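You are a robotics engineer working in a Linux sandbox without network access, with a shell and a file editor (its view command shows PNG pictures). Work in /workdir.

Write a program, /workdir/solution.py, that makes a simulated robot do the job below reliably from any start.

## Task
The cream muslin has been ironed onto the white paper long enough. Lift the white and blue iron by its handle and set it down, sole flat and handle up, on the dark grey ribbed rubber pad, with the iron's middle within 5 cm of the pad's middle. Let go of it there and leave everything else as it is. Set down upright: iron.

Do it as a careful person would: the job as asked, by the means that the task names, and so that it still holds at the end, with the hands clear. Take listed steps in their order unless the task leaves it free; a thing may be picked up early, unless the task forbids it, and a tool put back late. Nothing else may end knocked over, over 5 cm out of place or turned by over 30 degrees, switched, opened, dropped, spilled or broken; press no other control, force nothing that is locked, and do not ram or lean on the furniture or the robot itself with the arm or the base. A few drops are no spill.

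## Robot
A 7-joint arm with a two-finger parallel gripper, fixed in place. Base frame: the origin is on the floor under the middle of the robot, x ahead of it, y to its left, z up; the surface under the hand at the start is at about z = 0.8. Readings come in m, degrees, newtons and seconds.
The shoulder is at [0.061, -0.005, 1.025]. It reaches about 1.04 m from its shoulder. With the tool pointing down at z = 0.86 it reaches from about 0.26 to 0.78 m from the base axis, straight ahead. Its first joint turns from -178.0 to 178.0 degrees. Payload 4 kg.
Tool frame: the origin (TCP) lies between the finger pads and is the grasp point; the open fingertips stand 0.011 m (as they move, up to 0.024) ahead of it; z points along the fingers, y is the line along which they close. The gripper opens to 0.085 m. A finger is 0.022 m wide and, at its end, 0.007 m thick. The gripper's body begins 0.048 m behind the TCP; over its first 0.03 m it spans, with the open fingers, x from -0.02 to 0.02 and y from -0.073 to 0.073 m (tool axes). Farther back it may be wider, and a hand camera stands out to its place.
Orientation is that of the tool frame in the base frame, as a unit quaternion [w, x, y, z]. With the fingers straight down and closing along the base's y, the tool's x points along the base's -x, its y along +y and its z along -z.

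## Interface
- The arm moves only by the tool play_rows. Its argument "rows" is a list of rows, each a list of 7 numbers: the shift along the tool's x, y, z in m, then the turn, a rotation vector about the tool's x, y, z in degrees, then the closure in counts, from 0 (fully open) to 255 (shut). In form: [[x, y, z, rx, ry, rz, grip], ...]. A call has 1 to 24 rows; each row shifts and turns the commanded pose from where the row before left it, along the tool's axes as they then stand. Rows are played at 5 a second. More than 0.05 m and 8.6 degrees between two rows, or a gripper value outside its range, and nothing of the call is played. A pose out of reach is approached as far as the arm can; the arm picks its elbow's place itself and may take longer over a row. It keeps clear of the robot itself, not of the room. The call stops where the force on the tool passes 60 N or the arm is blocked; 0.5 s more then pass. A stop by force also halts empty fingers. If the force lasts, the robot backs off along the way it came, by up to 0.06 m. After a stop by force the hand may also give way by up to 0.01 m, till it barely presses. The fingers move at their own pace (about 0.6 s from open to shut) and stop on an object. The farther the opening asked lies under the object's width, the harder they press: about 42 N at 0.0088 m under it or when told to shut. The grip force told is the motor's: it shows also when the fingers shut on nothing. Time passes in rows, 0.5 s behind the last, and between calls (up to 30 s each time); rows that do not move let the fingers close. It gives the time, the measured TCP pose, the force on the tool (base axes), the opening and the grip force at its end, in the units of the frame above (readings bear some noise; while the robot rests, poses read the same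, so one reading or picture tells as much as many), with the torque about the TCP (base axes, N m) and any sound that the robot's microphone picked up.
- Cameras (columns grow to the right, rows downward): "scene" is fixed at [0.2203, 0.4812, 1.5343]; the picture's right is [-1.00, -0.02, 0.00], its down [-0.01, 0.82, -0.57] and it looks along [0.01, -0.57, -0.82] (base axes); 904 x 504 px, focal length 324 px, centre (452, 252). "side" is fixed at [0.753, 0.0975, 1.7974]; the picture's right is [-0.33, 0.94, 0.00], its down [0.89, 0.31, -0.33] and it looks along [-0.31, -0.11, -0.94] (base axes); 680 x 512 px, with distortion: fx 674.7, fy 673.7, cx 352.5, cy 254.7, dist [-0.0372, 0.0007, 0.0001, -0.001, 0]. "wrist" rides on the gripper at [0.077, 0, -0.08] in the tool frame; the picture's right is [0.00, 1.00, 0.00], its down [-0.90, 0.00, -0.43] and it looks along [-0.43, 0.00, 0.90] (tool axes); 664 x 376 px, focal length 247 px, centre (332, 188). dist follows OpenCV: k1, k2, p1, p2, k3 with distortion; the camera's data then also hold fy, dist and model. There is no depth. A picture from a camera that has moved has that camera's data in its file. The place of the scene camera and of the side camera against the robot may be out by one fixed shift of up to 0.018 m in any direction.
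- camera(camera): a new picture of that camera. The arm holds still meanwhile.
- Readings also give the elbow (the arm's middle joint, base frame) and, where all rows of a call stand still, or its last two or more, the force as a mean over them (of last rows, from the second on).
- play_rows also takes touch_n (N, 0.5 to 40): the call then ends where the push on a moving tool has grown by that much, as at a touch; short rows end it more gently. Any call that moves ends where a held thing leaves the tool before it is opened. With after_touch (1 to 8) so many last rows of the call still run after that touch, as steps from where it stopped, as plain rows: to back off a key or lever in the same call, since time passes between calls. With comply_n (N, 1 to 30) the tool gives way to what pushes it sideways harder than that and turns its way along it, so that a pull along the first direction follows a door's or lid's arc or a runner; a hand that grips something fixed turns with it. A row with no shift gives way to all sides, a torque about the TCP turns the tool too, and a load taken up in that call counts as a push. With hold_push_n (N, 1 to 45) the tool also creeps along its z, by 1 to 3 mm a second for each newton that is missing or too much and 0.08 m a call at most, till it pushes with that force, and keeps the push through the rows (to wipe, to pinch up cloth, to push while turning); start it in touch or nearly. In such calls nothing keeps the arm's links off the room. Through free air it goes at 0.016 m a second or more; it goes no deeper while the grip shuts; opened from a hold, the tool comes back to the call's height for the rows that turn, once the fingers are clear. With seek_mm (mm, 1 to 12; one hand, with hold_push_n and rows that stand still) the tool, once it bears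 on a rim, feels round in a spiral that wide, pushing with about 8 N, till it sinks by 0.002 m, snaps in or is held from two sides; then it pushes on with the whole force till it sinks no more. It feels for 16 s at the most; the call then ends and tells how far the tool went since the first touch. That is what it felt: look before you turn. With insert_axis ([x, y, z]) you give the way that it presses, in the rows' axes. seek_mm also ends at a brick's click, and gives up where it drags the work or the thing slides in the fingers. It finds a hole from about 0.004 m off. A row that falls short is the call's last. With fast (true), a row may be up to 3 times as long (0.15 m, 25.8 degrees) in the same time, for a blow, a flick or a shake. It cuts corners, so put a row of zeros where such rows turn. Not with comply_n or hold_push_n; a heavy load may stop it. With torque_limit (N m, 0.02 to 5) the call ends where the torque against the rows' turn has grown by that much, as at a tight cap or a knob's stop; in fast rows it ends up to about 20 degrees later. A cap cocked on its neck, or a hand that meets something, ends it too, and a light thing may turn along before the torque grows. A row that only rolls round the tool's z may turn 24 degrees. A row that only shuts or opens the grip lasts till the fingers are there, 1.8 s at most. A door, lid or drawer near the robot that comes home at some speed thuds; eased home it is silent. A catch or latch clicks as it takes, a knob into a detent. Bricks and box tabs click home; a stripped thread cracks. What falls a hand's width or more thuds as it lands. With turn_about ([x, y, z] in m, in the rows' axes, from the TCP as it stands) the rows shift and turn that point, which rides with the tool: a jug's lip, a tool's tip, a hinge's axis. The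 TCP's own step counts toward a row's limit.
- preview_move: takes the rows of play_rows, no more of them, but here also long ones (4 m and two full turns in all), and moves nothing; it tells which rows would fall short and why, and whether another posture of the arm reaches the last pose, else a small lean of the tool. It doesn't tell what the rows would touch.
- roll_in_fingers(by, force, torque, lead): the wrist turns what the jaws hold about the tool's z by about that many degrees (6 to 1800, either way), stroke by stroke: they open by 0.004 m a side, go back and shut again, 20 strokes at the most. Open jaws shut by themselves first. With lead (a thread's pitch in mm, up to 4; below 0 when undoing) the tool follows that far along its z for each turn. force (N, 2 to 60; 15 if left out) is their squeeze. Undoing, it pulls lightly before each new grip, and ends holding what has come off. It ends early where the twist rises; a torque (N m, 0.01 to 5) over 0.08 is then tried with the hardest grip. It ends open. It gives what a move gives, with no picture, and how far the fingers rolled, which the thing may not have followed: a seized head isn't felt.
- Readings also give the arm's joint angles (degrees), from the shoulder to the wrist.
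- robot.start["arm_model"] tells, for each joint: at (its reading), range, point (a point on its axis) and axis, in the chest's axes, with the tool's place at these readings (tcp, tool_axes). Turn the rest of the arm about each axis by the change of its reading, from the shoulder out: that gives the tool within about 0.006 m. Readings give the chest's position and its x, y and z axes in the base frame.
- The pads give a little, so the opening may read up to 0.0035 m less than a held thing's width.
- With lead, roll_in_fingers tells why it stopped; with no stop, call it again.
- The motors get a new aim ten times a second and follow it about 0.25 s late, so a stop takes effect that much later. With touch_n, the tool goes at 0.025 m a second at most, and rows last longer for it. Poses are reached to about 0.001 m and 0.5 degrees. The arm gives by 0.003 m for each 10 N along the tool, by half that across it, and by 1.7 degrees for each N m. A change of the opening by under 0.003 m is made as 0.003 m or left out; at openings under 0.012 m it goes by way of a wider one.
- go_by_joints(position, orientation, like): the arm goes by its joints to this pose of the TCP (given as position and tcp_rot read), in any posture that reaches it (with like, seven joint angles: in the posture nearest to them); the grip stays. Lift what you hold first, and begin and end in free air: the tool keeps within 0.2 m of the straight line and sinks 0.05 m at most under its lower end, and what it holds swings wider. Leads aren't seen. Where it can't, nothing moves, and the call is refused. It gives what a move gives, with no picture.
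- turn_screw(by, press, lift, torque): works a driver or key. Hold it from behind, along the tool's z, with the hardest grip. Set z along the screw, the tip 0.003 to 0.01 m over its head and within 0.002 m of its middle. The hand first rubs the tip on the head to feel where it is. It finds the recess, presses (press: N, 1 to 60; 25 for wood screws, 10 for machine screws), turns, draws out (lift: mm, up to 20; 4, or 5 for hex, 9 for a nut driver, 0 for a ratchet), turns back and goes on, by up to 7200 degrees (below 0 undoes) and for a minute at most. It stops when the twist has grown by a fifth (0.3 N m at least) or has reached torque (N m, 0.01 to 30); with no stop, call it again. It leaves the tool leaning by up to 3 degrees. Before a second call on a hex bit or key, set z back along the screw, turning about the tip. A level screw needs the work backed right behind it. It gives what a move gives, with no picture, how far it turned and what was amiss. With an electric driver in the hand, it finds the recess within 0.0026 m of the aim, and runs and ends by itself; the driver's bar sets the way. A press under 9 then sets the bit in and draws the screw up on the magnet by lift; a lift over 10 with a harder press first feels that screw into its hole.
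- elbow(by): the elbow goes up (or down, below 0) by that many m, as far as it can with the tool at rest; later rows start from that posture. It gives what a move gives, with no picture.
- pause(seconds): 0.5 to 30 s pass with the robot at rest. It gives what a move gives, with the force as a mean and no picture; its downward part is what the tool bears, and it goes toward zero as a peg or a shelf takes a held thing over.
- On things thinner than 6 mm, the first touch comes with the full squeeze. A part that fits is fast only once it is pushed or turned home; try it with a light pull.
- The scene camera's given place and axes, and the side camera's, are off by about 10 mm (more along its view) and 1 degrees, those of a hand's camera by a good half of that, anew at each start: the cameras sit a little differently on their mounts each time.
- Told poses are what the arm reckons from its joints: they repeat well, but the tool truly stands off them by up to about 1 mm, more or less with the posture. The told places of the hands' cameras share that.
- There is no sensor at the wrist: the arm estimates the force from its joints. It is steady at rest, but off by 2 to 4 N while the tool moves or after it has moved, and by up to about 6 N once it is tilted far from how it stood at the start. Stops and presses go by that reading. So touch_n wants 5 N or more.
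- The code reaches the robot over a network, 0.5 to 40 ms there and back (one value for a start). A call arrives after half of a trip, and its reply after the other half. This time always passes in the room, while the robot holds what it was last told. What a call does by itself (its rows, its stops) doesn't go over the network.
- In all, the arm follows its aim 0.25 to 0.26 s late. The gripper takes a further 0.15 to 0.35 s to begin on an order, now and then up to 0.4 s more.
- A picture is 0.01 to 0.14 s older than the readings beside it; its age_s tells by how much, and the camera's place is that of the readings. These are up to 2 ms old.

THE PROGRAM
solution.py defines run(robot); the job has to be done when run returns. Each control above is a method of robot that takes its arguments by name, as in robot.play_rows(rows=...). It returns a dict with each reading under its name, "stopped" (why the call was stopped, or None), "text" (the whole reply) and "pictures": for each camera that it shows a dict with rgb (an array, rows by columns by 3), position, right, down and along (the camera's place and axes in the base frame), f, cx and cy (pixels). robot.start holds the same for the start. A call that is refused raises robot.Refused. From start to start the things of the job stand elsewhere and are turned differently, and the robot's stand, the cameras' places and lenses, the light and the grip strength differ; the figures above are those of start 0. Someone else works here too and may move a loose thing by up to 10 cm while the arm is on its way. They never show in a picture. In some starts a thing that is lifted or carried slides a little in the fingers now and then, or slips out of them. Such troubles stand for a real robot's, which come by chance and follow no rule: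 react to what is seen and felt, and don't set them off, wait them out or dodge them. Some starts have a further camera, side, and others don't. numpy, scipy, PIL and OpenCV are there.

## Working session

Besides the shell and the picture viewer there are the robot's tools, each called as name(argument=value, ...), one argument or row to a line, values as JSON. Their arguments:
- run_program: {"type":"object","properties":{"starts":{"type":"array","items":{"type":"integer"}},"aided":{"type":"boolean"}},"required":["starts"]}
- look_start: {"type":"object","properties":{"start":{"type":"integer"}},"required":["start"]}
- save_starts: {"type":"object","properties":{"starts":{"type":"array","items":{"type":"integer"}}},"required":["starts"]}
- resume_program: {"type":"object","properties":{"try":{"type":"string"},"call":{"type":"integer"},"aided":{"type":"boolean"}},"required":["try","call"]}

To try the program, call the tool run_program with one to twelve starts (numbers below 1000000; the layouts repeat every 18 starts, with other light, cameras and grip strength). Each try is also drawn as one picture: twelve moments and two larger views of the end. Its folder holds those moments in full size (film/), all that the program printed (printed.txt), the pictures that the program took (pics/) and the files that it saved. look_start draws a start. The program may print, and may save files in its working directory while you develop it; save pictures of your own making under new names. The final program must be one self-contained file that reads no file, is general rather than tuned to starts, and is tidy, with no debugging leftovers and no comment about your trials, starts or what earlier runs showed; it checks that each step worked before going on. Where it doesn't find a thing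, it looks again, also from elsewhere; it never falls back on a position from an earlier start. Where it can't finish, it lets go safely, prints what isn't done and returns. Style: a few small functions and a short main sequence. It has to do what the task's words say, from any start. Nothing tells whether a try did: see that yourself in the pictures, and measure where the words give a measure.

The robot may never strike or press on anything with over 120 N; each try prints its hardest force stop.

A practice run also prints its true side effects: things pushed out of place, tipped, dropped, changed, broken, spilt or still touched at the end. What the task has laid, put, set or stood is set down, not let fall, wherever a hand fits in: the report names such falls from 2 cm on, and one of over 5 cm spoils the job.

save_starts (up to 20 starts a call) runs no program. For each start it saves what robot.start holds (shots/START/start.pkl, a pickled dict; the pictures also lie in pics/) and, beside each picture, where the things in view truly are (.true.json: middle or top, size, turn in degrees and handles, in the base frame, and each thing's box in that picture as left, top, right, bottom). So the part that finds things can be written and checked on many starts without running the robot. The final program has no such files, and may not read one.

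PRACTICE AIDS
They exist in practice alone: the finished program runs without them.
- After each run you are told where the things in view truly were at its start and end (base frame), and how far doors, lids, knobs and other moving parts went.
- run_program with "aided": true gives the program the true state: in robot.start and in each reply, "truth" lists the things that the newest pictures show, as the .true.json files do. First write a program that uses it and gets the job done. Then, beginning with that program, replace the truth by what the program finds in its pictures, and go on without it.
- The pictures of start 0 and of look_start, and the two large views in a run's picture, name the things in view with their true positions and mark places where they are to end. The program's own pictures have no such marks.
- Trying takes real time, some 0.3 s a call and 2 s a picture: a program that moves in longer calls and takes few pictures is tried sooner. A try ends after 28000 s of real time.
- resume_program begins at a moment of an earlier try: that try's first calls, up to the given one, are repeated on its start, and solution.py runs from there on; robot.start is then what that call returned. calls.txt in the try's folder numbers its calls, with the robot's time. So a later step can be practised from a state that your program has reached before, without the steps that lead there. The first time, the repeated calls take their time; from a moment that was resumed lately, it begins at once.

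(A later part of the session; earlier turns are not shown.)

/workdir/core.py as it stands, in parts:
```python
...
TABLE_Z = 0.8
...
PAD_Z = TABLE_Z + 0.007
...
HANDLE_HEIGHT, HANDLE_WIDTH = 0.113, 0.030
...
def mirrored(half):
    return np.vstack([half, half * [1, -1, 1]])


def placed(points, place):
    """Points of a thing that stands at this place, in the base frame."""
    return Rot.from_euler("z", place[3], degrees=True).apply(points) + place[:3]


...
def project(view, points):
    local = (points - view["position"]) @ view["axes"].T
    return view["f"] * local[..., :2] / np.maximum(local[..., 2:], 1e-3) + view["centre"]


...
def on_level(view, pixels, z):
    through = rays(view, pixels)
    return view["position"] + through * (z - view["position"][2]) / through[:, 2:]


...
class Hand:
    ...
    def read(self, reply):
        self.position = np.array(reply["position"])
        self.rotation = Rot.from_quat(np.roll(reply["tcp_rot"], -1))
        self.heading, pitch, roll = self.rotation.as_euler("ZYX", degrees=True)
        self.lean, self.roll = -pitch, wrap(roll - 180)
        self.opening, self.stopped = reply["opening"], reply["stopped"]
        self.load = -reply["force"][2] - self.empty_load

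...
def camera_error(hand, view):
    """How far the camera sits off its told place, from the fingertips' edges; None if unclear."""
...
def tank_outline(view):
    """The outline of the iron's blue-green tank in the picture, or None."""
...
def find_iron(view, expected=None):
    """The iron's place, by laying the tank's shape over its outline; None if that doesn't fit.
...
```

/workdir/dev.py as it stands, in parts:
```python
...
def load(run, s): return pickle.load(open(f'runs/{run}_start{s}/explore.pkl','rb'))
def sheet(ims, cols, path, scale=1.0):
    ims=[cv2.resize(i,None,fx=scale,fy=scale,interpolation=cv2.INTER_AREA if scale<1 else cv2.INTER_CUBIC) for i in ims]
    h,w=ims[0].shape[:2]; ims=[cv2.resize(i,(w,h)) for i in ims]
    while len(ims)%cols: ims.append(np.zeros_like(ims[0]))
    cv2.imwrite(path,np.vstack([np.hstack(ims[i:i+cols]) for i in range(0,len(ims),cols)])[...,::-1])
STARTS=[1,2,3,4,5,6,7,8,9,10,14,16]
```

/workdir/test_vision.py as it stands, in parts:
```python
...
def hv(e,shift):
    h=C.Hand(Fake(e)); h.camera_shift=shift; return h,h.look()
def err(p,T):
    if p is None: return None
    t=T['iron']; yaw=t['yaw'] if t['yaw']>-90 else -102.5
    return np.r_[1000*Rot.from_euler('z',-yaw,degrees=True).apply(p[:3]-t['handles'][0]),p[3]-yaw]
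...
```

```bash
cd /workdir && cat core.py
```

```text
"""Lift the iron by its handle and set it down, sole flat, on the ribbed rubber pad.

Lengths are in metres and angles in degrees. A place is [x, y, z, heading] in the base
frame. The iron's place is that of the middle of its handle, heading toward its nose.
"""
import cv2
import numpy as np
from scipy.optimize import least_squares
from scipy.spatial.transform import Rotation as Rot

TABLE_Z = 0.8
PAD_SIZE = np.array([0.30, 0.15])
PAD_Z = TABLE_Z + 0.007

# The iron's shape, from the middle of its handle: x toward the nose, z up.
HANDLE_HEIGHT, HANDLE_WIDTH = 0.113, 0.030
MIDDLE = np.array([0.013, 0.0, -0.05])
GRIP = np.array([-0.006, 0.0, -0.009])   # over the balance point, clear of dials and buttons
STEAM_DIAL, DIAL_RADIUS = np.array([0.057, 0.0, 0.016]), 0.014
HALF_TANK = np.array([[.128, .002, -.068], [.113, .014, -.072], [.073, .035, -.069],
                      [.041, .045, -.067], [.014, .049, -.065], [-.039, .047, -.057],
                      [-.059, .035, -.040], [-.054, .019, -.016]])
HALF_BODY = np.array([[.158, .004, -.105], [.11, .04, -.095], [.04, .062, -.095],
                      [-.13, .064, -.1], [-.105, .03, 0], [.09, .019, .014]])

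# The gripper's shape in the tool frame; y counts from a finger's inner face.
FINGERTIP = np.array([[.0097, .006, .0097], [.0097, 0, .0097], [.006, 0, .011],
                      [-.007, 0, .011], [-.011, 0, .007], [-.011, 0, -.015]])
FINGER = np.array([[.012, -.002, .024], [.012, .012, .024], [-.012, -.002, .024],
                   [.015, .05, -.05], [.015, -.03, -.05]])

OPEN, SHUT = 0, 255
CLEARANCE = 0.030     # under the sole while it is carried
STAGE = 0.06          # length of carry between two checks of the hold
SLIDE_LIMIT = 0.018   # sliding in the fingers beyond which the iron is gripped anew
NEAR_ENOUGH = 0.030   # from the iron's middle to the pad's
LOOKOUTS = [[x, y, TABLE_Z + 0.36] for x, y in
            [(0.52, 0), (0.5, -0.2), (0.5, 0.2), (0.4, 0), (0.38, -0.35), (0.38, 0.35)]]
LOOKOUT_LEAN = 20
ATTEMPTS = 8


class Setback(Exception):
    """A step did not work."""


# ---------------------------------------------------------------- geometry

def wrap(angle):
    return (angle + 180) % 360 - 180


def bearing(position):
    return np.degrees(np.arctan2(position[1], position[0]))


def mirrored(half):
    return np.vstack([half, half * [1, -1, 1]])


def placed(points, place):
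    """Points of a thing that stands at this place, in the base frame."""
    return Rot.from_euler("z", place[3], degrees=True).apply(points) + place[:3]


def differs(a, b, distance, angle):
    return np.linalg.norm(a[:2] - b[:2]) > distance or abs(wrap(a[3] - b[3])) > angle


def tool_rotation(heading, lean=0.0, roll=0.0):
    """Fingers down, camera toward the heading; a lean swings the fingers that way."""
    return Rot.from_euler("ZYX", [heading, -lean, 180 + roll], degrees=True)


def project(view, points):
    local = (points - view["position"]) @ view["axes"].T
    return view["f"] * local[..., :2] / np.maximum(local[..., 2:], 1e-3) + view["centre"]


def rays(view, pixels):
    return np.c_[(pixels - view["centre"]) / view["f"], np.ones(len(pixels))] @ view["axes"]


def on_level(view, pixels, z):
    through = rays(view, pixels)
    return view["position"] + through * (z - view["position"][2]) / through[:, 2:]


# ---------------------------------------------------------------- the arm and its camera

class Hand:
    """Moves the tool to poses in the base frame and takes pictures from the wrist."""

    def __init__(self, robot):
        self.robot = robot
        self.grip = OPEN
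        self.camera_shift = np.zeros(3)
        self.empty_load = 0.0
        self.read(robot.start)

    def read(self, reply):
        self.position = np.array(reply["position"])
        self.rotation = Rot.from_quat(np.roll(reply["tcp_rot"], -1))
        self.heading, pitch, roll = self.rotation.as_euler("ZYX", degrees=True)
        self.lean, self.roll = -pitch, wrap(roll - 180)
        self.opening, self.stopped = reply["opening"], reply["stopped"]
        self.load = -reply["force"][2] - self.empty_load

    def to_base(self, points):
        return self.rotation.apply(points) + self.position

    def turn_to(self, heading):
        """The turn to a heading that keeps the wrist off its stop, which faces the base."""
        ahead = bearing(self.position)
        return wrap(heading - ahead) - wrap(self.heading - ahead)

    def move(self, position, turn=0.0, lean=0.0, step=0.03, **options):
        """Go in a straight line; tells whether the tool got there unhindered."""
        shift = np.asarray(position) - self.position
        start = np.array([self.heading, self.lean, self.roll])
        change = np.array([turn, lean - self.lean, -self.roll])
        count = int(max(np.linalg.norm(shift) / step, np.linalg.norm(change) / 6)) + 1
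        path = [tool_rotation(*angles) for angles in np.linspace(start, start + change, count + 1)]
        rows = [[*a.inv().apply(shift / count).tolist(),
                 *(a.inv() * b).as_rotvec(degrees=True).tolist(), self.grip]
                for a, b in zip(path, path[1:])]
        for first in range(0, count, 24):
            self.read(self.robot.play_rows(rows=rows[first:first + 24], **options))
            if self.stopped:
                return False
        return np.linalg.norm(self.position - position) < 0.008

    def rise(self, height, **options):
        return self.move(self.position + [0, 0, height], **options)

    def unfold(self, position, lean):
        """Go by the joints into an elbow-up posture with the wrist in the middle of its range."""
        ahead = float(bearing(position))
        self.read(self.robot.go_by_joints(
            position=position, like=[ahead, 25, 0, 65, 0, 90, 0],
            orientation=np.roll(tool_rotation(ahead, lean).as_quat(), 1).tolist()))

    def set_grip(self, grip):
        self.grip = grip
        self.read(self.robot.play_rows(rows=[[0, 0, 0, 0, 0, 0, grip]]))

    def tare(self):
        self.empty_load += self.load
        self.load = 0.0

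    def look(self):
        shot = self.robot.camera(camera="wrist")["pictures"]["wrist"]
        axes = np.array([shot["right"], shot["down"], shot["along"]])
        return {"rgb": cv2.GaussianBlur(np.float32(shot["rgb"]), (0, 0), 0.8), "axes": axes,
                "position": shot["position"] + self.camera_shift @ axes,
                "f": shot["f"], "centre": np.array([shot["cx"], shot["cy"]]) - 0.5}


# ---------------------------------------------------------------- seeing

def camera_error(hand, view):
    """How far the camera sits off its told place, from the fingertips' edges; None if unclear."""
    points, normals = [], []
    for side in (-1, 1):
        corners = hand.to_base((FINGERTIP + [0, hand.opening / 2, 0]) * [1, side, 1])
        for a, b in zip(corners, corners[1:]):
            du, dv = project(view, b) - project(view, a)
            count = int(np.hypot(du, dv) / 3) + 1
            points += list(np.linspace(a, b, 2 * count + 1)[1::2])
            normals += [side * np.array([-dv, du]) / np.hypot(du, dv)] * count
    brightness = np.log(view["rgb"][..., 0] + 10)
    grid = np.mgrid[-15:16, -15:16, -15:16].reshape(3, -1).T * [1, 1, 2]
    best = np.zeros(3)
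    for step in (0.0015, 0.0002):
        shifts = best + grid * step
        pixels = project(view, np.array(points) - (shifts @ view["axes"])[:, None])
        outside, inside = (cv2.remap(brightness, np.float32(pixels + off * np.array(normals)),
                                     None, cv2.INTER_LINEAR) for off in (1.5, -1.5))
        contrast = np.tanh((outside - inside) / 0.4).mean(axis=1)
        best = shifts[contrast.argmax()]
    return best if contrast.max() > 0.4 else None


def tank_outline(view):
    """The outline of the iron's blue-green tank in the picture, or None."""
    red, green, blue = cv2.split(view["rgb"])
    teal = (np.minimum(green, blue) - red) / (red + green + blue + 30)
    count, labels, _, centres = cv2.connectedComponentsWithStats(np.uint8(teal > 0.09))
    votes = np.bincount(labels[(teal > 0.14) & (green > 0.65 * blue)], minlength=count)
    if votes.max() < 150:
        return None
    spots = on_level(view, centres, TABLE_Z + 0.06)
    belongs = (votes > 4) & (np.linalg.norm(spots - spots[votes.argmax()], axis=1) < 0.17)
    return np.float64(cv2.convexHull(cv2.findNonZero(np.uint8(belongs[labels])))[:, 0])


def find_iron(view, expected=None):
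    """The iron's place, by laying the tank's shape over its outline; None if that doesn't fit.

    Close up only a part of the tank shows: there the expected place gives height and first guess.
    """
    outline = tank_outline(view)
    if outline is None:
        return None
    angles = np.radians(np.arange(0, 360, 10))
    directions = np.array([np.cos(angles), np.sin(angles)])
    reach = outline @ directions
    extremes = outline[reach.argmax(axis=0)]
    uncut = ((extremes > 2) & (extremes < np.array(view["rgb"].shape[1::-1]) - 3)).all(axis=1)
    if uncut.mean() < 0.4:
        return None
    if expected is None:
        x, y, _ = on_level(view, outline, TABLE_Z + 0.06).mean(axis=0)
        guesses = [[x, y, PAD_Z + HANDLE_HEIGHT, heading] for heading in range(0, 360, 90)]
    else:
        guesses = [expected]
    mm_per_pixel = 1000 * (view["position"][2] - TABLE_Z - 0.06) / view["f"]

    def misfit(place):
        model = project(view, placed(mirrored(HALF_TANK), place)) @ directions
        return (model.max(axis=0) - reach.max(axis=0) - 0.5)[uncut] * mm_per_pixel

    leeway = np.array([np.inf, np.inf, 0.025 if expected is None else 0.0005, np.inf])
    fit = min((least_squares(misfit, guess, bounds=(guess - leeway, guess + leeway),
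                             loss="soft_l1", x_scale=[0.01, 0.01, 0.01, 5]) for guess in guesses),
              key=lambda result: result.cost)
    return np.r_[fit.x[:3], wrap(fit.x[3])] if np.abs(fit.fun).mean() < 4 else None


def pad_evidence(hand, view, iron, cells):
    """For each cell of the table: 1 if dark grey, -1 if not, 0 if out of sight."""
    red, green, blue = cv2.split(view["rgb"])
    total = red + green + blue
    dark_grey = (red - blue < 0.04 * total) & (total < 0.8 * np.percentile(total, 98))
    evidence = np.float32(dark_grey) * 2 - 1
    hidden = [hand.to_base((FINGER + [0, hand.opening / 2, 0]) * [1, side, 1]) for side in (-1, 1)]
    if iron is not None:
        hidden.append(placed(mirrored(HALF_BODY), iron))
    for solid in hidden:
        cv2.fillConvexPoly(evidence, cv2.convexHull(np.int32(project(view, solid))), 0)
    return cv2.remap(evidence, np.float32(project(view, cells)), None, cv2.INTER_LINEAR)


def pad_pattern(heading, cell):
    """Weights that reward dark grey within the pad's outline and anything else just around it."""
    span = int(0.19 / cell)
    offsets = np.mgrid[-span:span + 1, -span:span + 1, 0:1].reshape(3, -1).T * cell
    local = Rot.from_euler("z", -heading, degrees=True).apply(offsets)[:, :2]
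    beyond = (np.abs(local) - PAD_SIZE / 2).max(axis=1).reshape(2 * span + 1, -1)
    inside, rim = beyond < 0, (beyond > 0) & (beyond < 0.016)
    return np.float32(inside / inside.sum() - rim / rim.sum()) / 2


def find_pad(hand, view, iron, known=None):
    """The pad's place, heading away from the robot; None if too little of it is seen.

    Near a known place a part of the pad will do, and that place stands unless another fits better.
    """
    cell = 0.004
    middle, radius, enough = (view["position"], 0.5, 0.7) if known is None else (known, 0.13, 0.3)
    span = int((radius + 0.19) / cell)
    cells = np.moveaxis(np.mgrid[-span:span + 1, -span:span + 1, 0:1][..., 0], 0, -1) * cell
    within = np.linalg.norm(cells, axis=2) < radius
    cells += [middle[0], middle[1], PAD_Z]
    evidence = pad_evidence(hand, view, iron, cells)

    def scores(heading):
        return cv2.filter2D(evidence, -1, pad_pattern(heading, cell)) * within

    heading = max(range(-90, 90, 10), key=lambda angle: scores(angle).max())
    heading = max(range(heading - 6, heading + 7, 2), key=lambda angle: scores(angle).max())
    best = scores(heading)
    if best.max() < enough:
        return None
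    if known is not None and scores(known[3])[span, span] > best.max() - 0.1:
        return known
    spot = cells[np.unravel_index(best.argmax(), best.shape)]
    return np.r_[spot, heading if abs(wrap(heading - bearing(spot))) < 90 else wrap(heading + 180)]


def sunk_by(first, now, dial):
    """How far the steam dial has sunk against the hand since the first picture; None if unclear."""
    depth = (dial - first["position"]) @ first["axes"][2]
    size = 2 * int(first["f"] * DIAL_RADIUS / depth)
    first_detail, detail = (np.tanh((green - cv2.GaussianBlur(green, (0, 0), 5)) / 0.1) for green in
                            (np.log(view["rgb"][..., 1] + 10) for view in (first, now)))
    patch = cv2.getRectSubPix(first_detail, (size, size), tuple(project(first, dial)))
    matches = []
    for distance in depth + np.arange(-0.008, 0.034, 0.002):
        side = round(size * depth / distance)
        likeness = cv2.matchTemplate(detail, cv2.resize(patch, (side, side)), cv2.TM_CCOEFF_NORMED)
        _, best, _, corner = cv2.minMaxLoc(likeness)
        ray = rays(now, np.array([corner]) + (side - 1) / 2)[0]
        matches.append((best, dial[2] - first["position"][2] - distance * ray[2]))
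    best, sunk = max(matches)
    return sunk if best > 0.4 else None


# ---------------------------------------------------------------- the steps

def search(hand, find, name):
    """Look from one lookout after another until find(view) has an answer."""
    for lookout in LOOKOUTS:
        if np.linalg.norm(hand.position - lookout) > 0.01:
            hand.move(lookout, hand.turn_to(0), LOOKOUT_LEAN)
        found = find(hand.look())
        if found is not None:
            return found
    raise Setback(f"{name} could not be made out")


def get_ready(hand):
    """Take up a posture with room to turn the wrist, and learn how the camera sits on the hand."""
    hand.rise(max(0.0, TABLE_Z + 0.33 - hand.position[2]))
    for lookout in LOOKOUTS:
        try:
            hand.unfold(lookout, LOOKOUT_LEAN)
            break
        except hand.robot.Refused:
            continue
    hand.camera_shift = search(hand, lambda view: camera_error(hand, view), "the fingertips")


def inspect(hand, iron):
    """Look at the iron from right above until it is seen where it was thought to be."""
    for _ in range(5):
        hand.move(placed([0.035, 0, 0.10], iron), hand.turn_to(iron[3]), lean=10)
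        view = hand.look()
        seen = find_iron(view)
        if seen is not None and not differs(seen, iron, 0.015, 6):
            return seen, view
        iron = seen if seen is not None else search(hand, find_iron, "the iron")
    raise Setback("the iron's place stays unclear")


def rests_on(iron, pad):
    """Whether the iron stands on the pad's middle, along it and at the pad's height."""
    return (np.linalg.norm((placed(MIDDLE, iron) - pad[:3])[:2]) < NEAR_ENOUGH
            and abs(wrap(iron[3] - pad[3])) < 15 and abs(iron[2] - HANDLE_HEIGHT - PAD_Z) < 0.01)


def holds_handle(hand):
    return hand.grip == SHUT and abs(hand.opening - HANDLE_WIDTH) < 0.008


def take(hand, iron):
    """Lower the open fingers round the handle, making sure the iron stays put, and shut them."""
    for height, options in ((0.055, {}), (0.0, {"step": 0.005, "touch_n": 7})):
        if not hand.move(placed(GRIP + [0, 0, height], iron), wrap(iron[3] - hand.heading), **options):
            raise Setback("the fingers did not get to the handle")
        seen = find_iron(hand.look(), iron)
        if seen is None or differs(seen, iron, 0.012, 6):
            raise Setback("the iron has been moved")
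    hand.tare()
    hand.set_grip(SHUT)
    if not holds_handle(hand):
        raise Setback("the fingers did not shut on the handle")


def carry(hand, iron, pad):
    """Lift the iron and carry it low to above the pad, turned along it before it gets there."""
    first, dial = hand.look(), placed(STEAM_DIAL, iron)
    level = max(iron[2], PAD_Z + HANDLE_HEIGHT) + GRIP[2] + CLEARANCE
    target, turn, sunk = np.r_[hand.position[:2], level], 0.0, 0.0
    for _ in range(30):
        unhindered = hand.move(target, turn, step=0.02)
        if not holds_handle(hand) or hand.load < 4:
            raise Setback("the iron has slipped from the fingers")
        if not unhindered:
            raise Setback("the carry was hindered")
        view = hand.look()
        measured = sunk_by(first, view, dial)
        sunk = sunk if measured is None else max(measured, 0.0)
        held = np.r_[hand.position - [0, 0, sunk], hand.heading]
        held[:3] = placed(-GRIP, held)
        seen = find_pad(hand, view, held, pad)
        if seen is not None:
            pad[:] = seen
        way, left = (pad[:3] - placed(MIDDLE, held))[:2], hand.turn_to(pad[3])
        distance = np.linalg.norm(way)
        if distance < 0.008 and abs(left) < 3:
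            return
        if sunk > SLIDE_LIMIT and distance > STAGE:
            raise Setback("the iron slides in the fingers and needs a new grip")
        turn = np.clip(left, -26, 26)
        room = distance if abs(left - turn) < 20 else max(distance - 0.2, 0.0)
        target = np.r_[hand.position[:2] + way * min(STAGE, room) / max(distance, 1e-6), level + sunk]
    raise Setback("the iron did not get to the pad")


def set_down(hand):
    """Lower the iron until it touches, then ease on until the hand bears none of its weight."""
    lowest = TABLE_Z + HANDLE_HEIGHT + GRIP[2] - 0.004
    if hand.load > 4:
        hand.rise(lowest - hand.position[2], step=0.004, touch_n=7)
    for _ in range(20):
        if hand.load < 1.5 or hand.position[2] < lowest:
            return
        hand.rise(-0.002)


def let_go(hand):
    """Set down what is held, open the fingers and draw them straight up, clear of the iron."""
    if hand.grip == SHUT:
        if hand.opening > 0.01:
            set_down(hand)
        hand.set_grip(OPEN)
    if hand.position[2] < TABLE_Z + 0.2:
        hand.rise(TABLE_Z + 0.21 - hand.position[2], step=0.02)


def move_iron_to_pad(hand):
    get_ready(hand)
    pad = search(hand, lambda view: find_pad(hand, view, find_iron(view)), "the pad")
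    iron = search(hand, find_iron, "the iron")
    for _ in range(ATTEMPTS):
        iron, view = inspect(hand, iron)
        if not differs(iron, pad, 0.15, 180):
            seen = find_pad(hand, view, iron, pad)
            pad = seen if seen is not None else search(hand, lambda v: find_pad(hand, v, iron, pad), "the pad")
            if rests_on(iron, pad):
                return
        try:
            take(hand, iron)
            carry(hand, iron, pad)
        except Setback as setback:
            print(f"Starting over: {setback}.")
        let_go(hand)
        iron = np.r_[placed(-GRIP, np.r_[hand.position[:2], PAD_Z + HANDLE_HEIGHT + GRIP[2], hand.heading]), hand.heading]
    raise Setback("no attempt left it on the pad")


def run(robot):
    hand = Hand(robot)
    try:
        move_iron_to_pad(hand)
        print("The iron stands on the pad.")
    except (Setback, robot.Refused) as trouble:
        let_go(hand)
        print(f"Not done: the iron is not known to stand on the pad, as {trouble}.")
    hand.move(LOOKOUTS[0], hand.turn_to(0), LOOKOUT_LEAN)
```

```bash
cd /workdir && cat devwrap.py && cat show.py && cat tv2.py && cat dev.py && ls runs
```

```text
# ---- development wrapper
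import pickle as _pickle, traceback as _tb
_run = run
class _Spy:
    def __init__(s, robot):
        s.r = robot; s.Refused = robot.Refused; s.log = []; s.T = {}
        s.note('start', {}, robot.start); s.start = {k: v for k, v in robot.start.items() if k != 'truth'}
    def note(s, name, kw, out):
        for t in out.get('truth', []):
            if 'centre' in t: s.T[t['name']] = t
        if 'position' in out: s.last = {k: v for k, v in out.items() if k not in ('pictures', 'truth', 'arm_model')}
        s.log.append(dict(tag=name, kw=kw, r=s.last, pic=out.get('pictures', {}).get('wrist'), truth=dict(s.T)))
    def __getattr__(s, name):
        def call(**kw):
            out = getattr(s.r, name)(**kw); s.note(name, kw, out); return out
        return call
def run(robot):
    spy = _Spy(robot); G = globals()
    def watch(n):
        f = G[n]
        def g(*a, **k):
            out = f(*a, **k); spy.log[-1].setdefault('found', []).append((n, None if out is None else np.array(out).copy())); return out
        G[n] = g
    for n in ('camera_error', 'find_iron', 'find_pad', 'sunk_by'): watch(n)
    try: _run(spy)
    finally: _pickle.dump(spy.log, open('explore.pkl', 'wb'))
import sys
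from dev import *
np.set_printoptions(suppress=True,precision=0,linewidth=200)
def inhand(e):
    r=e['r']; R=Rot.from_quat(r['tcp_rot'],scalar_first=True); return 1000*R.inv().apply(np.array(e['truth']['iron']['handles'][0])-r['position'])
def pitch(T):
    d=np.array(T['spray button']['centre'])-np.array(T['grey power button']['centre']); return np.degrees(np.arctan2(d[2],np.hypot(d[0],d[1])))-4.7
def detail(run,s,a=0,b=999):
    L=load(run,s)
    for i,e in enumerate(L):
        if not a<=i<b: continue
        r=e['r']; T=e['truth'].get('iron')
        if e['tag']=='camera':
            print('   ',i,'cam',[(n,None if v is None else (np.round(v*([1e3,1e3,1e3,1] if v.size==4 else 1e3)).tolist())) for n,v in e.get('found',[])])
        else:
            print(i,r['time'],(np.array(r['position'])*1000),'Fz',r['force'][2],'op',r['opening'],(r['stopped'] or '')[:60],*(['| iron',T['centre'],T['yaw'],'tilt',T['tilt'],'foot',T['foot_top_z'][0],inhand(e)] if T else []))
def brief(run,s):
    L=load(run,s); held=[e for e in L if e['tag']=='camera' and e['r']['opening']<0.05]
    su=[v for e in held for n,v in e.get('found',[]) if n=='sunk_by']
    T=L[-1]['truth']; T0=[e for e in L if 'silicone iron rest' in e['truth']][0]['truth']; p=np.array(T['silicone iron rest']['centre'])
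    op=[e for e,n in zip(L,L[1:]) if e['r']['opening']<0.05 and n['r']['opening']>0.05][-1]
    print(s,'t',L[-1]['r']['time'],'grip',round(held[0]['r']['grasp_force']),'in',inhand(held[0]),'->',inhand(held[-1]),'sunk',[None if v is None else round(float(v)*1000) for v in su],'tilt',max(e['truth']['iron']['tilt'] for e in held),'pitch',round(pitch(held[-1]['truth'])),'rel tilt',op['truth']['iron']['tilt'],'Fz',op['r']['force'][2],'end',1000*(np.array(T['iron']['centre'])-p)[:2],T['iron']['yaw'],T['iron']['tilt'],'padmoved',np.abs(p-T0['silicone iron rest']['centre']).max()>0.003)
if __name__=='__main__':
    if sys.argv[1]=='d': detail(sys.argv[2],*map(int,sys.argv[3:]))
    else:
        for d in sorted(glob.glob(f'runs/{sys.argv[1]}_start*'),key=lambda d:int(d.split('start')[-1])): brief(sys.argv[1],int(d.split('start')[-1]))
from test_vision import *
for s in STARTS:
    E={e['tag']:e for e in load('004',s) if e['cam']=='wrist'}
    sh=C.camera_error(*hv(E['over'],np.zeros(3))); p=C.find_iron(hv(E['v5'],sh)[1]); print(s,end=' ')
    for t in['hover','down']: print(err(C.find_iron(hv(E[t],sh)[1],p),E[t]['truth']),end=' ')
    pad=C.find_pad(*hv(E['over'],sh),None); tp=np.r_[E['end']['truth']['silicone iron rest']['centre'],0]
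    h0,v0=hv(E['shut'],sh)
    def dial(e): return Rot.from_quat(e['r']['tcp_rot'],scalar_first=True).inv().apply(np.array(e['truth']['steam dial']['centre'])-e['r']['position'])[2]
    for t in['lift','carry1','carry2','carry3','carry4']:
        t4=time.time(); k=C.sunk_by(v0,hv(E[t],sh)[1],C.placed(C.STEAM_DIAL,p)); t5=time.time(); print('%s/%.0f'%(None if k is None else round(k*1000),1000*(dial(E[t])-dial(E['shut']))),end=' ')
    for t in['carry1','carry2','carry3','carry4','end']:
        h,v=hv(E[t],sh); T=E[t]['truth']['iron']; ir=np.r_[T['handles'][0],T['yaw']]
        a=C.find_pad(h,v,ir,pad); b=C.find_pad(h,v,ir,pad+[0.05,0.03,0,10]); print('-' if a is None else 'ok' if a is pad else 'MOVED',None if b is None else ((b-tp)*[1e3,1e3,1e3,1])[[0,1,3]].round().astype(int).tolist(),end=' ')
    print()
print(t5-t4)
import pickle, numpy as np, cv2, glob
from scipy.spatial.transform import Rotation as Rot
def load(run, s): return pickle.load(open(f'runs/{run}_start{s}/explore.pkl','rb'))
def sheet(ims, cols, path, scale=1.0):
    ims=[cv2.resize(i,None,fx=scale,fy=scale,interpolation=cv2.INTER_AREA if scale<1 else cv2.INTER_CUBIC) for i in ims]
    h,w=ims[0].shape[:2]; ims=[cv2.resize(i,(w,h)) for i in ims]
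    while len(ims)%cols: ims.append(np.zeros_like(ims[0]))
    cv2.imwrite(path,np.vstack([np.hstack(ims[i:i+cols]) for i in range(0,len(ims),cols)])[...,::-1])
STARTS=[1,2,3,4,5,6,7,8,9,10,14,16]
002_start0
003_start0
004_start1
004_start10
004_start14
004_start16
004_start2
004_start3
004_start4
004_start5
004_start6
004_start7
004_start8
004_start9
```

```bash
cd /workdir && cat test_vision.py | head -40; cat > t3.py <<'E'
from test_vision import *
ims=[]
for s in STARTS:
    E={e['tag']:e for e in load('004',s) if e['cam']=='wrist'}
    sh=C.camera_error(*hv(E['over'],np.zeros(3))); p=C.find_iron(hv(E['v5'],sh)[1])
    v=hv(E['down'],sh)[1]; o=C.tank_outline(v); im=np.uint8(v['rgb']).copy()
    cv2.polylines(im,[np.int32(o)],True,(255,0,0),1)
    cv2.polylines(im,[cv2.convexHull(np.int32(C.project(v,C.placed(C.mirrored(C.HALF_TANK),p))))],True,(255,255,0),1)
    ims.append(im)
sheet(ims,3,'tmp_down.png',0.75)
E
python3 t3.py
```

```text
import sys, time, importlib
from dev import *
import core as C
np.set_printoptions(suppress=True,precision=1,linewidth=170)
class Fake:
    def __init__(s,e): s.start=e['r']; s.e=e
    def camera(s,camera): return {'pictures':{'wrist':s.e['pic']}}
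def hv(e,shift):
    h=C.Hand(Fake(e)); h.camera_shift=shift; return h,h.look()
def err(p,T):
    if p is None: return None
    t=T['iron']; yaw=t['yaw'] if t['yaw']>-90 else -102.5
    return np.r_[1000*Rot.from_euler('z',-yaw,degrees=True).apply(p[:3]-t['handles'][0]),p[3]-yaw]
if __name__=='__main__':
  dd=np.load('tmp/mounts_sift.npy')
  for s,d in zip(STARTS,dd):
    E={e['tag']:e for e in load('004',s) if e['cam']=='wrist'}
    t0=time.time(); sh=C.camera_error(*hv(E['over'],np.zeros(3))); t1=time.time()
    print(s,'shift',sh*1000,'sift',d[:3]*1000,end=' ')
    p=None
    for t in['over','v5','hover','down','end']:
        q=C.find_iron(hv(E[t],sh)[1],p if t in('hover','down') else None); print(t,err(q,E[t]['truth']),end=' ')
        if t=='v5': p=q
        if t=='over': iron=q
    t2=time.time(); pad=C.find_pad(*hv(E['over'],sh),iron); t3=time.time(); tp=np.r_[E['end']['truth']['silicone iron rest']['centre'],0]
    print('\n    pad',(pad-tp)*[1e3,1e3,1e3,1],end=' ')
    h0,v0=hv(E['shut'],sh); head=C.placed(C.mirrored(C.HALF_HEAD),p)
    def dial(e): return Rot.from_quat(e['r']['tcp_rot'],scalar_first=True).inv().apply(np.array(e['truth']['steam dial']['centre'])-e['r']['position'])[2]
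    for t in['lift','carry1','carry2','carry3','carry4']:
        t4=time.time(); k=C.slide(v0,hv(E[t],sh)[1],head); t5=time.time(); print('%s/%.0f'%(None if k is None else round(k*1000),1000*(dial(E[t])-dial(E['shut']))),end=' ')
    for t in['carry2','carry3','carry4','end']:
        h,v=hv(E[t],sh); ir=np.r_[h.position+[0,0,.004],h.heading] if t!='end' else q
        t6=time.time(); a=C.find_pad(h,v,ir,pad); t7=time.time(); b=C.find_pad(h,v,ir,pad+[0.05,0.03,0,10]); print(t,a is pad,((b-tp)*[1e3,1e3,1e3,1])[[0,1,3]].round(),end=' ')
    print()
  print('times',t1-t0,(t2-t1)/5,t3-t2,t5-t4,t7-t6)
```

View /workdir/tmp_down.png

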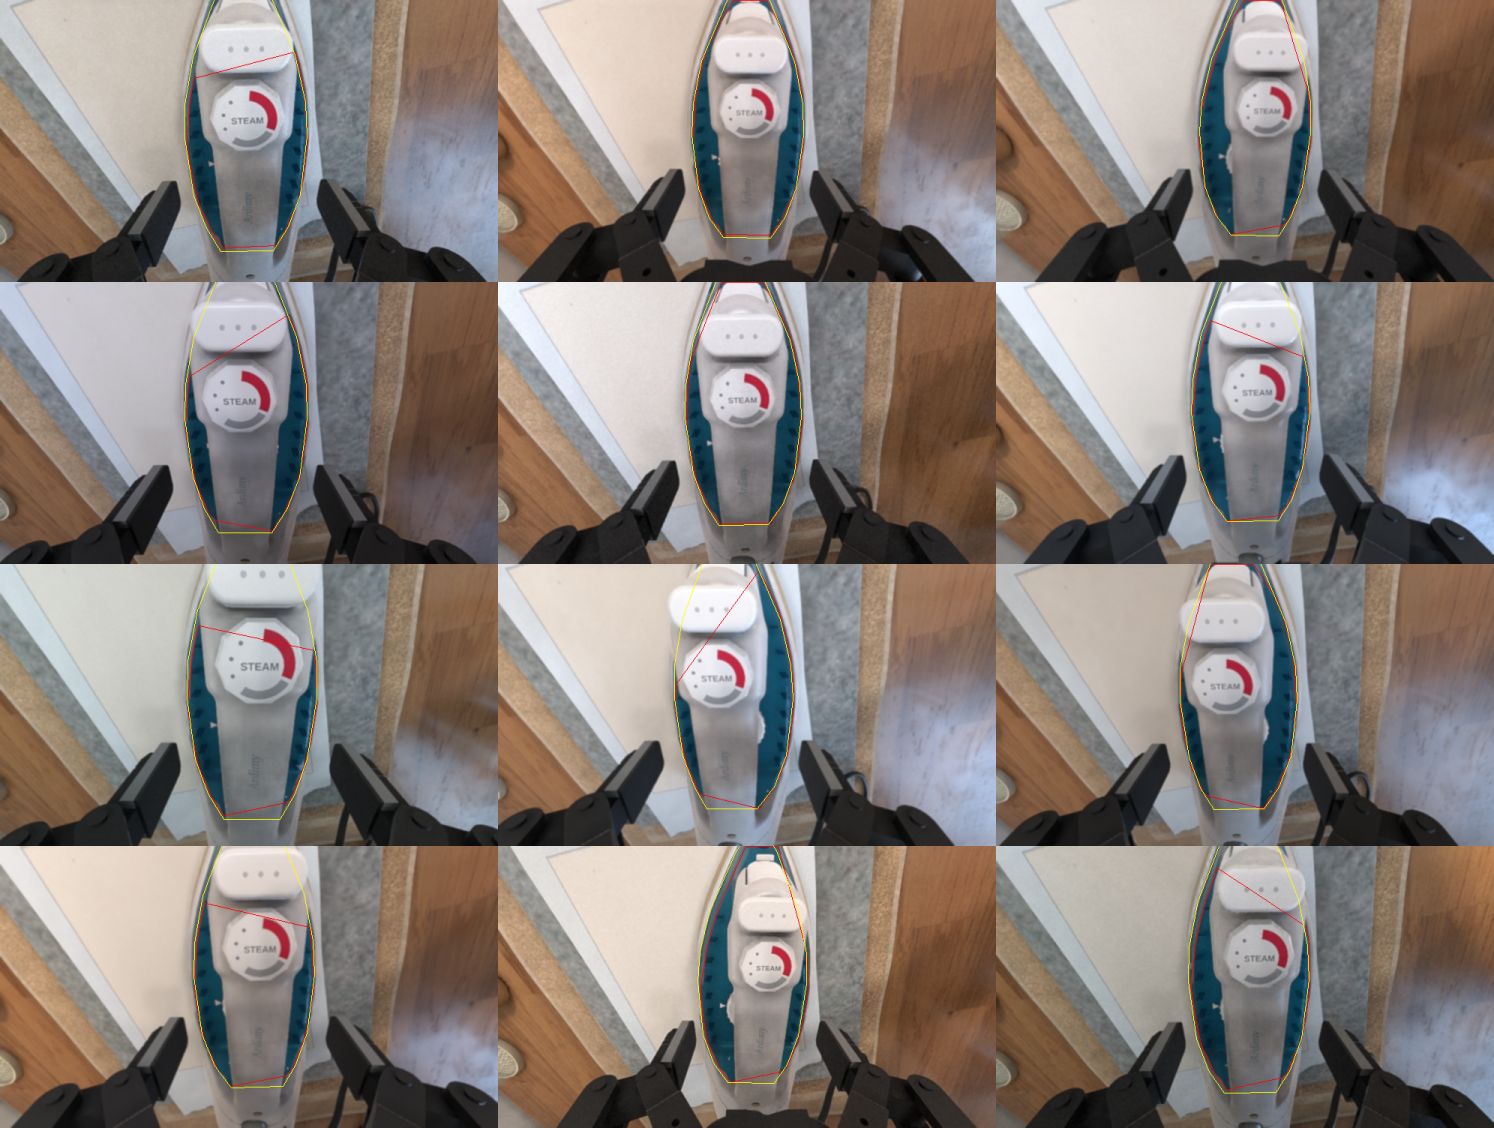

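```bash
cd /workdir && python3 - <<'E'
s=open('core.py').read()
old=s[s.index("    uncut = ((extremes > 2)"):s.index("    mm_per_pixel =")]
new='''    usable = ((extremes > 2) & (extremes < np.array(view["rgb"].shape[1::-1]) - 3)).all(axis=1)
    if expected is None:
        x, y, _ = on_level(view, outline, TABLE_Z + 0.06).mean(axis=0)
        guesses = [[x, y, PAD_Z + HANDLE_HEIGHT, heading] for heading in range(0, 360, 90)]
    else:
        guesses = [expected]
        usable &= angles <= np.pi
    if usable.mean() < 0.4:
        return None
'''
s=s.replace(old,new).replace("- 0.5)[uncut]","- 0.5)[usable]")
s=s.replace("Close up only a part of the tank shows: there the expected place gives height and first guess.","Close up the tank's nose is hidden: there the expected place gives height and first guess.")
open('core.py','w').write(s)
E
cat > t4.py <<'E'
from test_vision import *
for s in STARTS:
    E={e['tag']:e for e in load('004',s) if e['cam']=='wrist'}
    sh=C.camera_error(*hv(E['over'],np.zeros(3))); p=C.find_iron(hv(E['v5'],sh)[1]); print(s,err(p,E['v5']['truth']),end=' ')
    for t in['hover','down']:
        print(t,err(C.find_iron(hv(E[t],sh)[1],p),E[t]['truth']),err(C.find_iron(hv(E[t],sh)[1],p+[0.01,0.02,0,5]),E[t]['truth']),end=' ')
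    print()
E
python3 t4.py
```

```text
1 [-0.6  2.4  3.3  0.5] hover [-0.4  3.1  2.8  0.8] [-0.4  3.1  2.8  0.8] down [3.5 1.8 2.8 0.8] [3.5 1.8 2.8 0.8] 
2 [-3.3 -1.9  0.9 -0.7] hover [-3.5 -2.3  0.4 -1.2] [-3.5 -2.3  0.4 -1.2] down [-0.4 -2.   0.4 -1. ] [-0.4 -2.   0.4 -1. ] 
3 [-0.  -1.2 -0.3 -0.2] hover [-1.2 -0.7 -0.8  0.2] [-1.2 -0.7 -0.8  0.2] down [ 2.2 -0.3 -0.8 -0.9] [ 2.2 -0.5 -0.8 -1.4] 
4 [-1.5 -0.9  0.4 -0.1] hover [-2.4 -0.5 -0.1  0.3] [-2.4 -0.5 -0.1  0.3] down [ 2.4 -1.7 -0.1  0.2] [ 2.4 -1.4 -0.1  0.8] 
5 [ 0.5 -1.   0.1  0. ] hover [-0.3 -1.1 -0.2  0.5] [-0.3 -1.1 -0.2  0.5] down [ 2.  -1.6 -0.2  0.4] [ 2.  -1.6 -0.2  0.4] 
6 [0.6 0.5 0.5 0.2] hover [-1.2  0.8 -0.  -0.2] [-1.2  0.8 -0.  -0.2] down [ 2.3  1.6 -0.   0.4] [ 2.3  1.6 -0.   0.4] 
7 [ 1.1 -0.2  2.4 -0.3] hover [-0.   0.4  1.9 -0.2] [-0.   0.4  1.9 -0.2] down [ 6.2  0.5  1.9 -1.1] [ 6.2  0.5  1.9 -1.1] 
8 [-3.2  1.3  0.4 -0.4] hover [-4.   1.7 -0.   0. ] [-4.   1.7 -0.   0. ] down [-0.9  0.1  0.2  0.6] [-0.9  0.1  0.2  0.6] 
9 [1.3 1.2 0.4 0.4] hover [0.9 1.7 0.7 0.2] [0.9 1.7 0.7 0.2] down [ 3.6  1.5 -0.1  1.1] [ 3.6  1.5 -0.1  1.1] 
10 [ 1.5 -0.5 -0.4  0.5] hover [ 0.2  0.2 -0.9  0.5] [ 0.2  0.2 -0.9  0.5] down [ 3.9  0.8 -0.9  0. ] [ 3.9  0.8 -0.9  0. ] 
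14 [ 0.3  4.2  1.6 -0.8] hover [-0.5  3.2  1.1 -0.8] [-0.5  3.2  1.1 -0.8] down [ 3.2  3.   1.1 -1.1] [ 3.2  3.   1.1 -1.1] 
16 [3.5 3.1 2.3 0.2] hover [3.2 3.  1.8 0.2] [3.2 3.  1.8 0.2] down [10.1  3.6  1.8  1.3] [10.1  3.6  1.8  1.3] 
```

```bash
cd /workdir && cat core.py devwrap.py > solution.py
```

```text
(no output)
```

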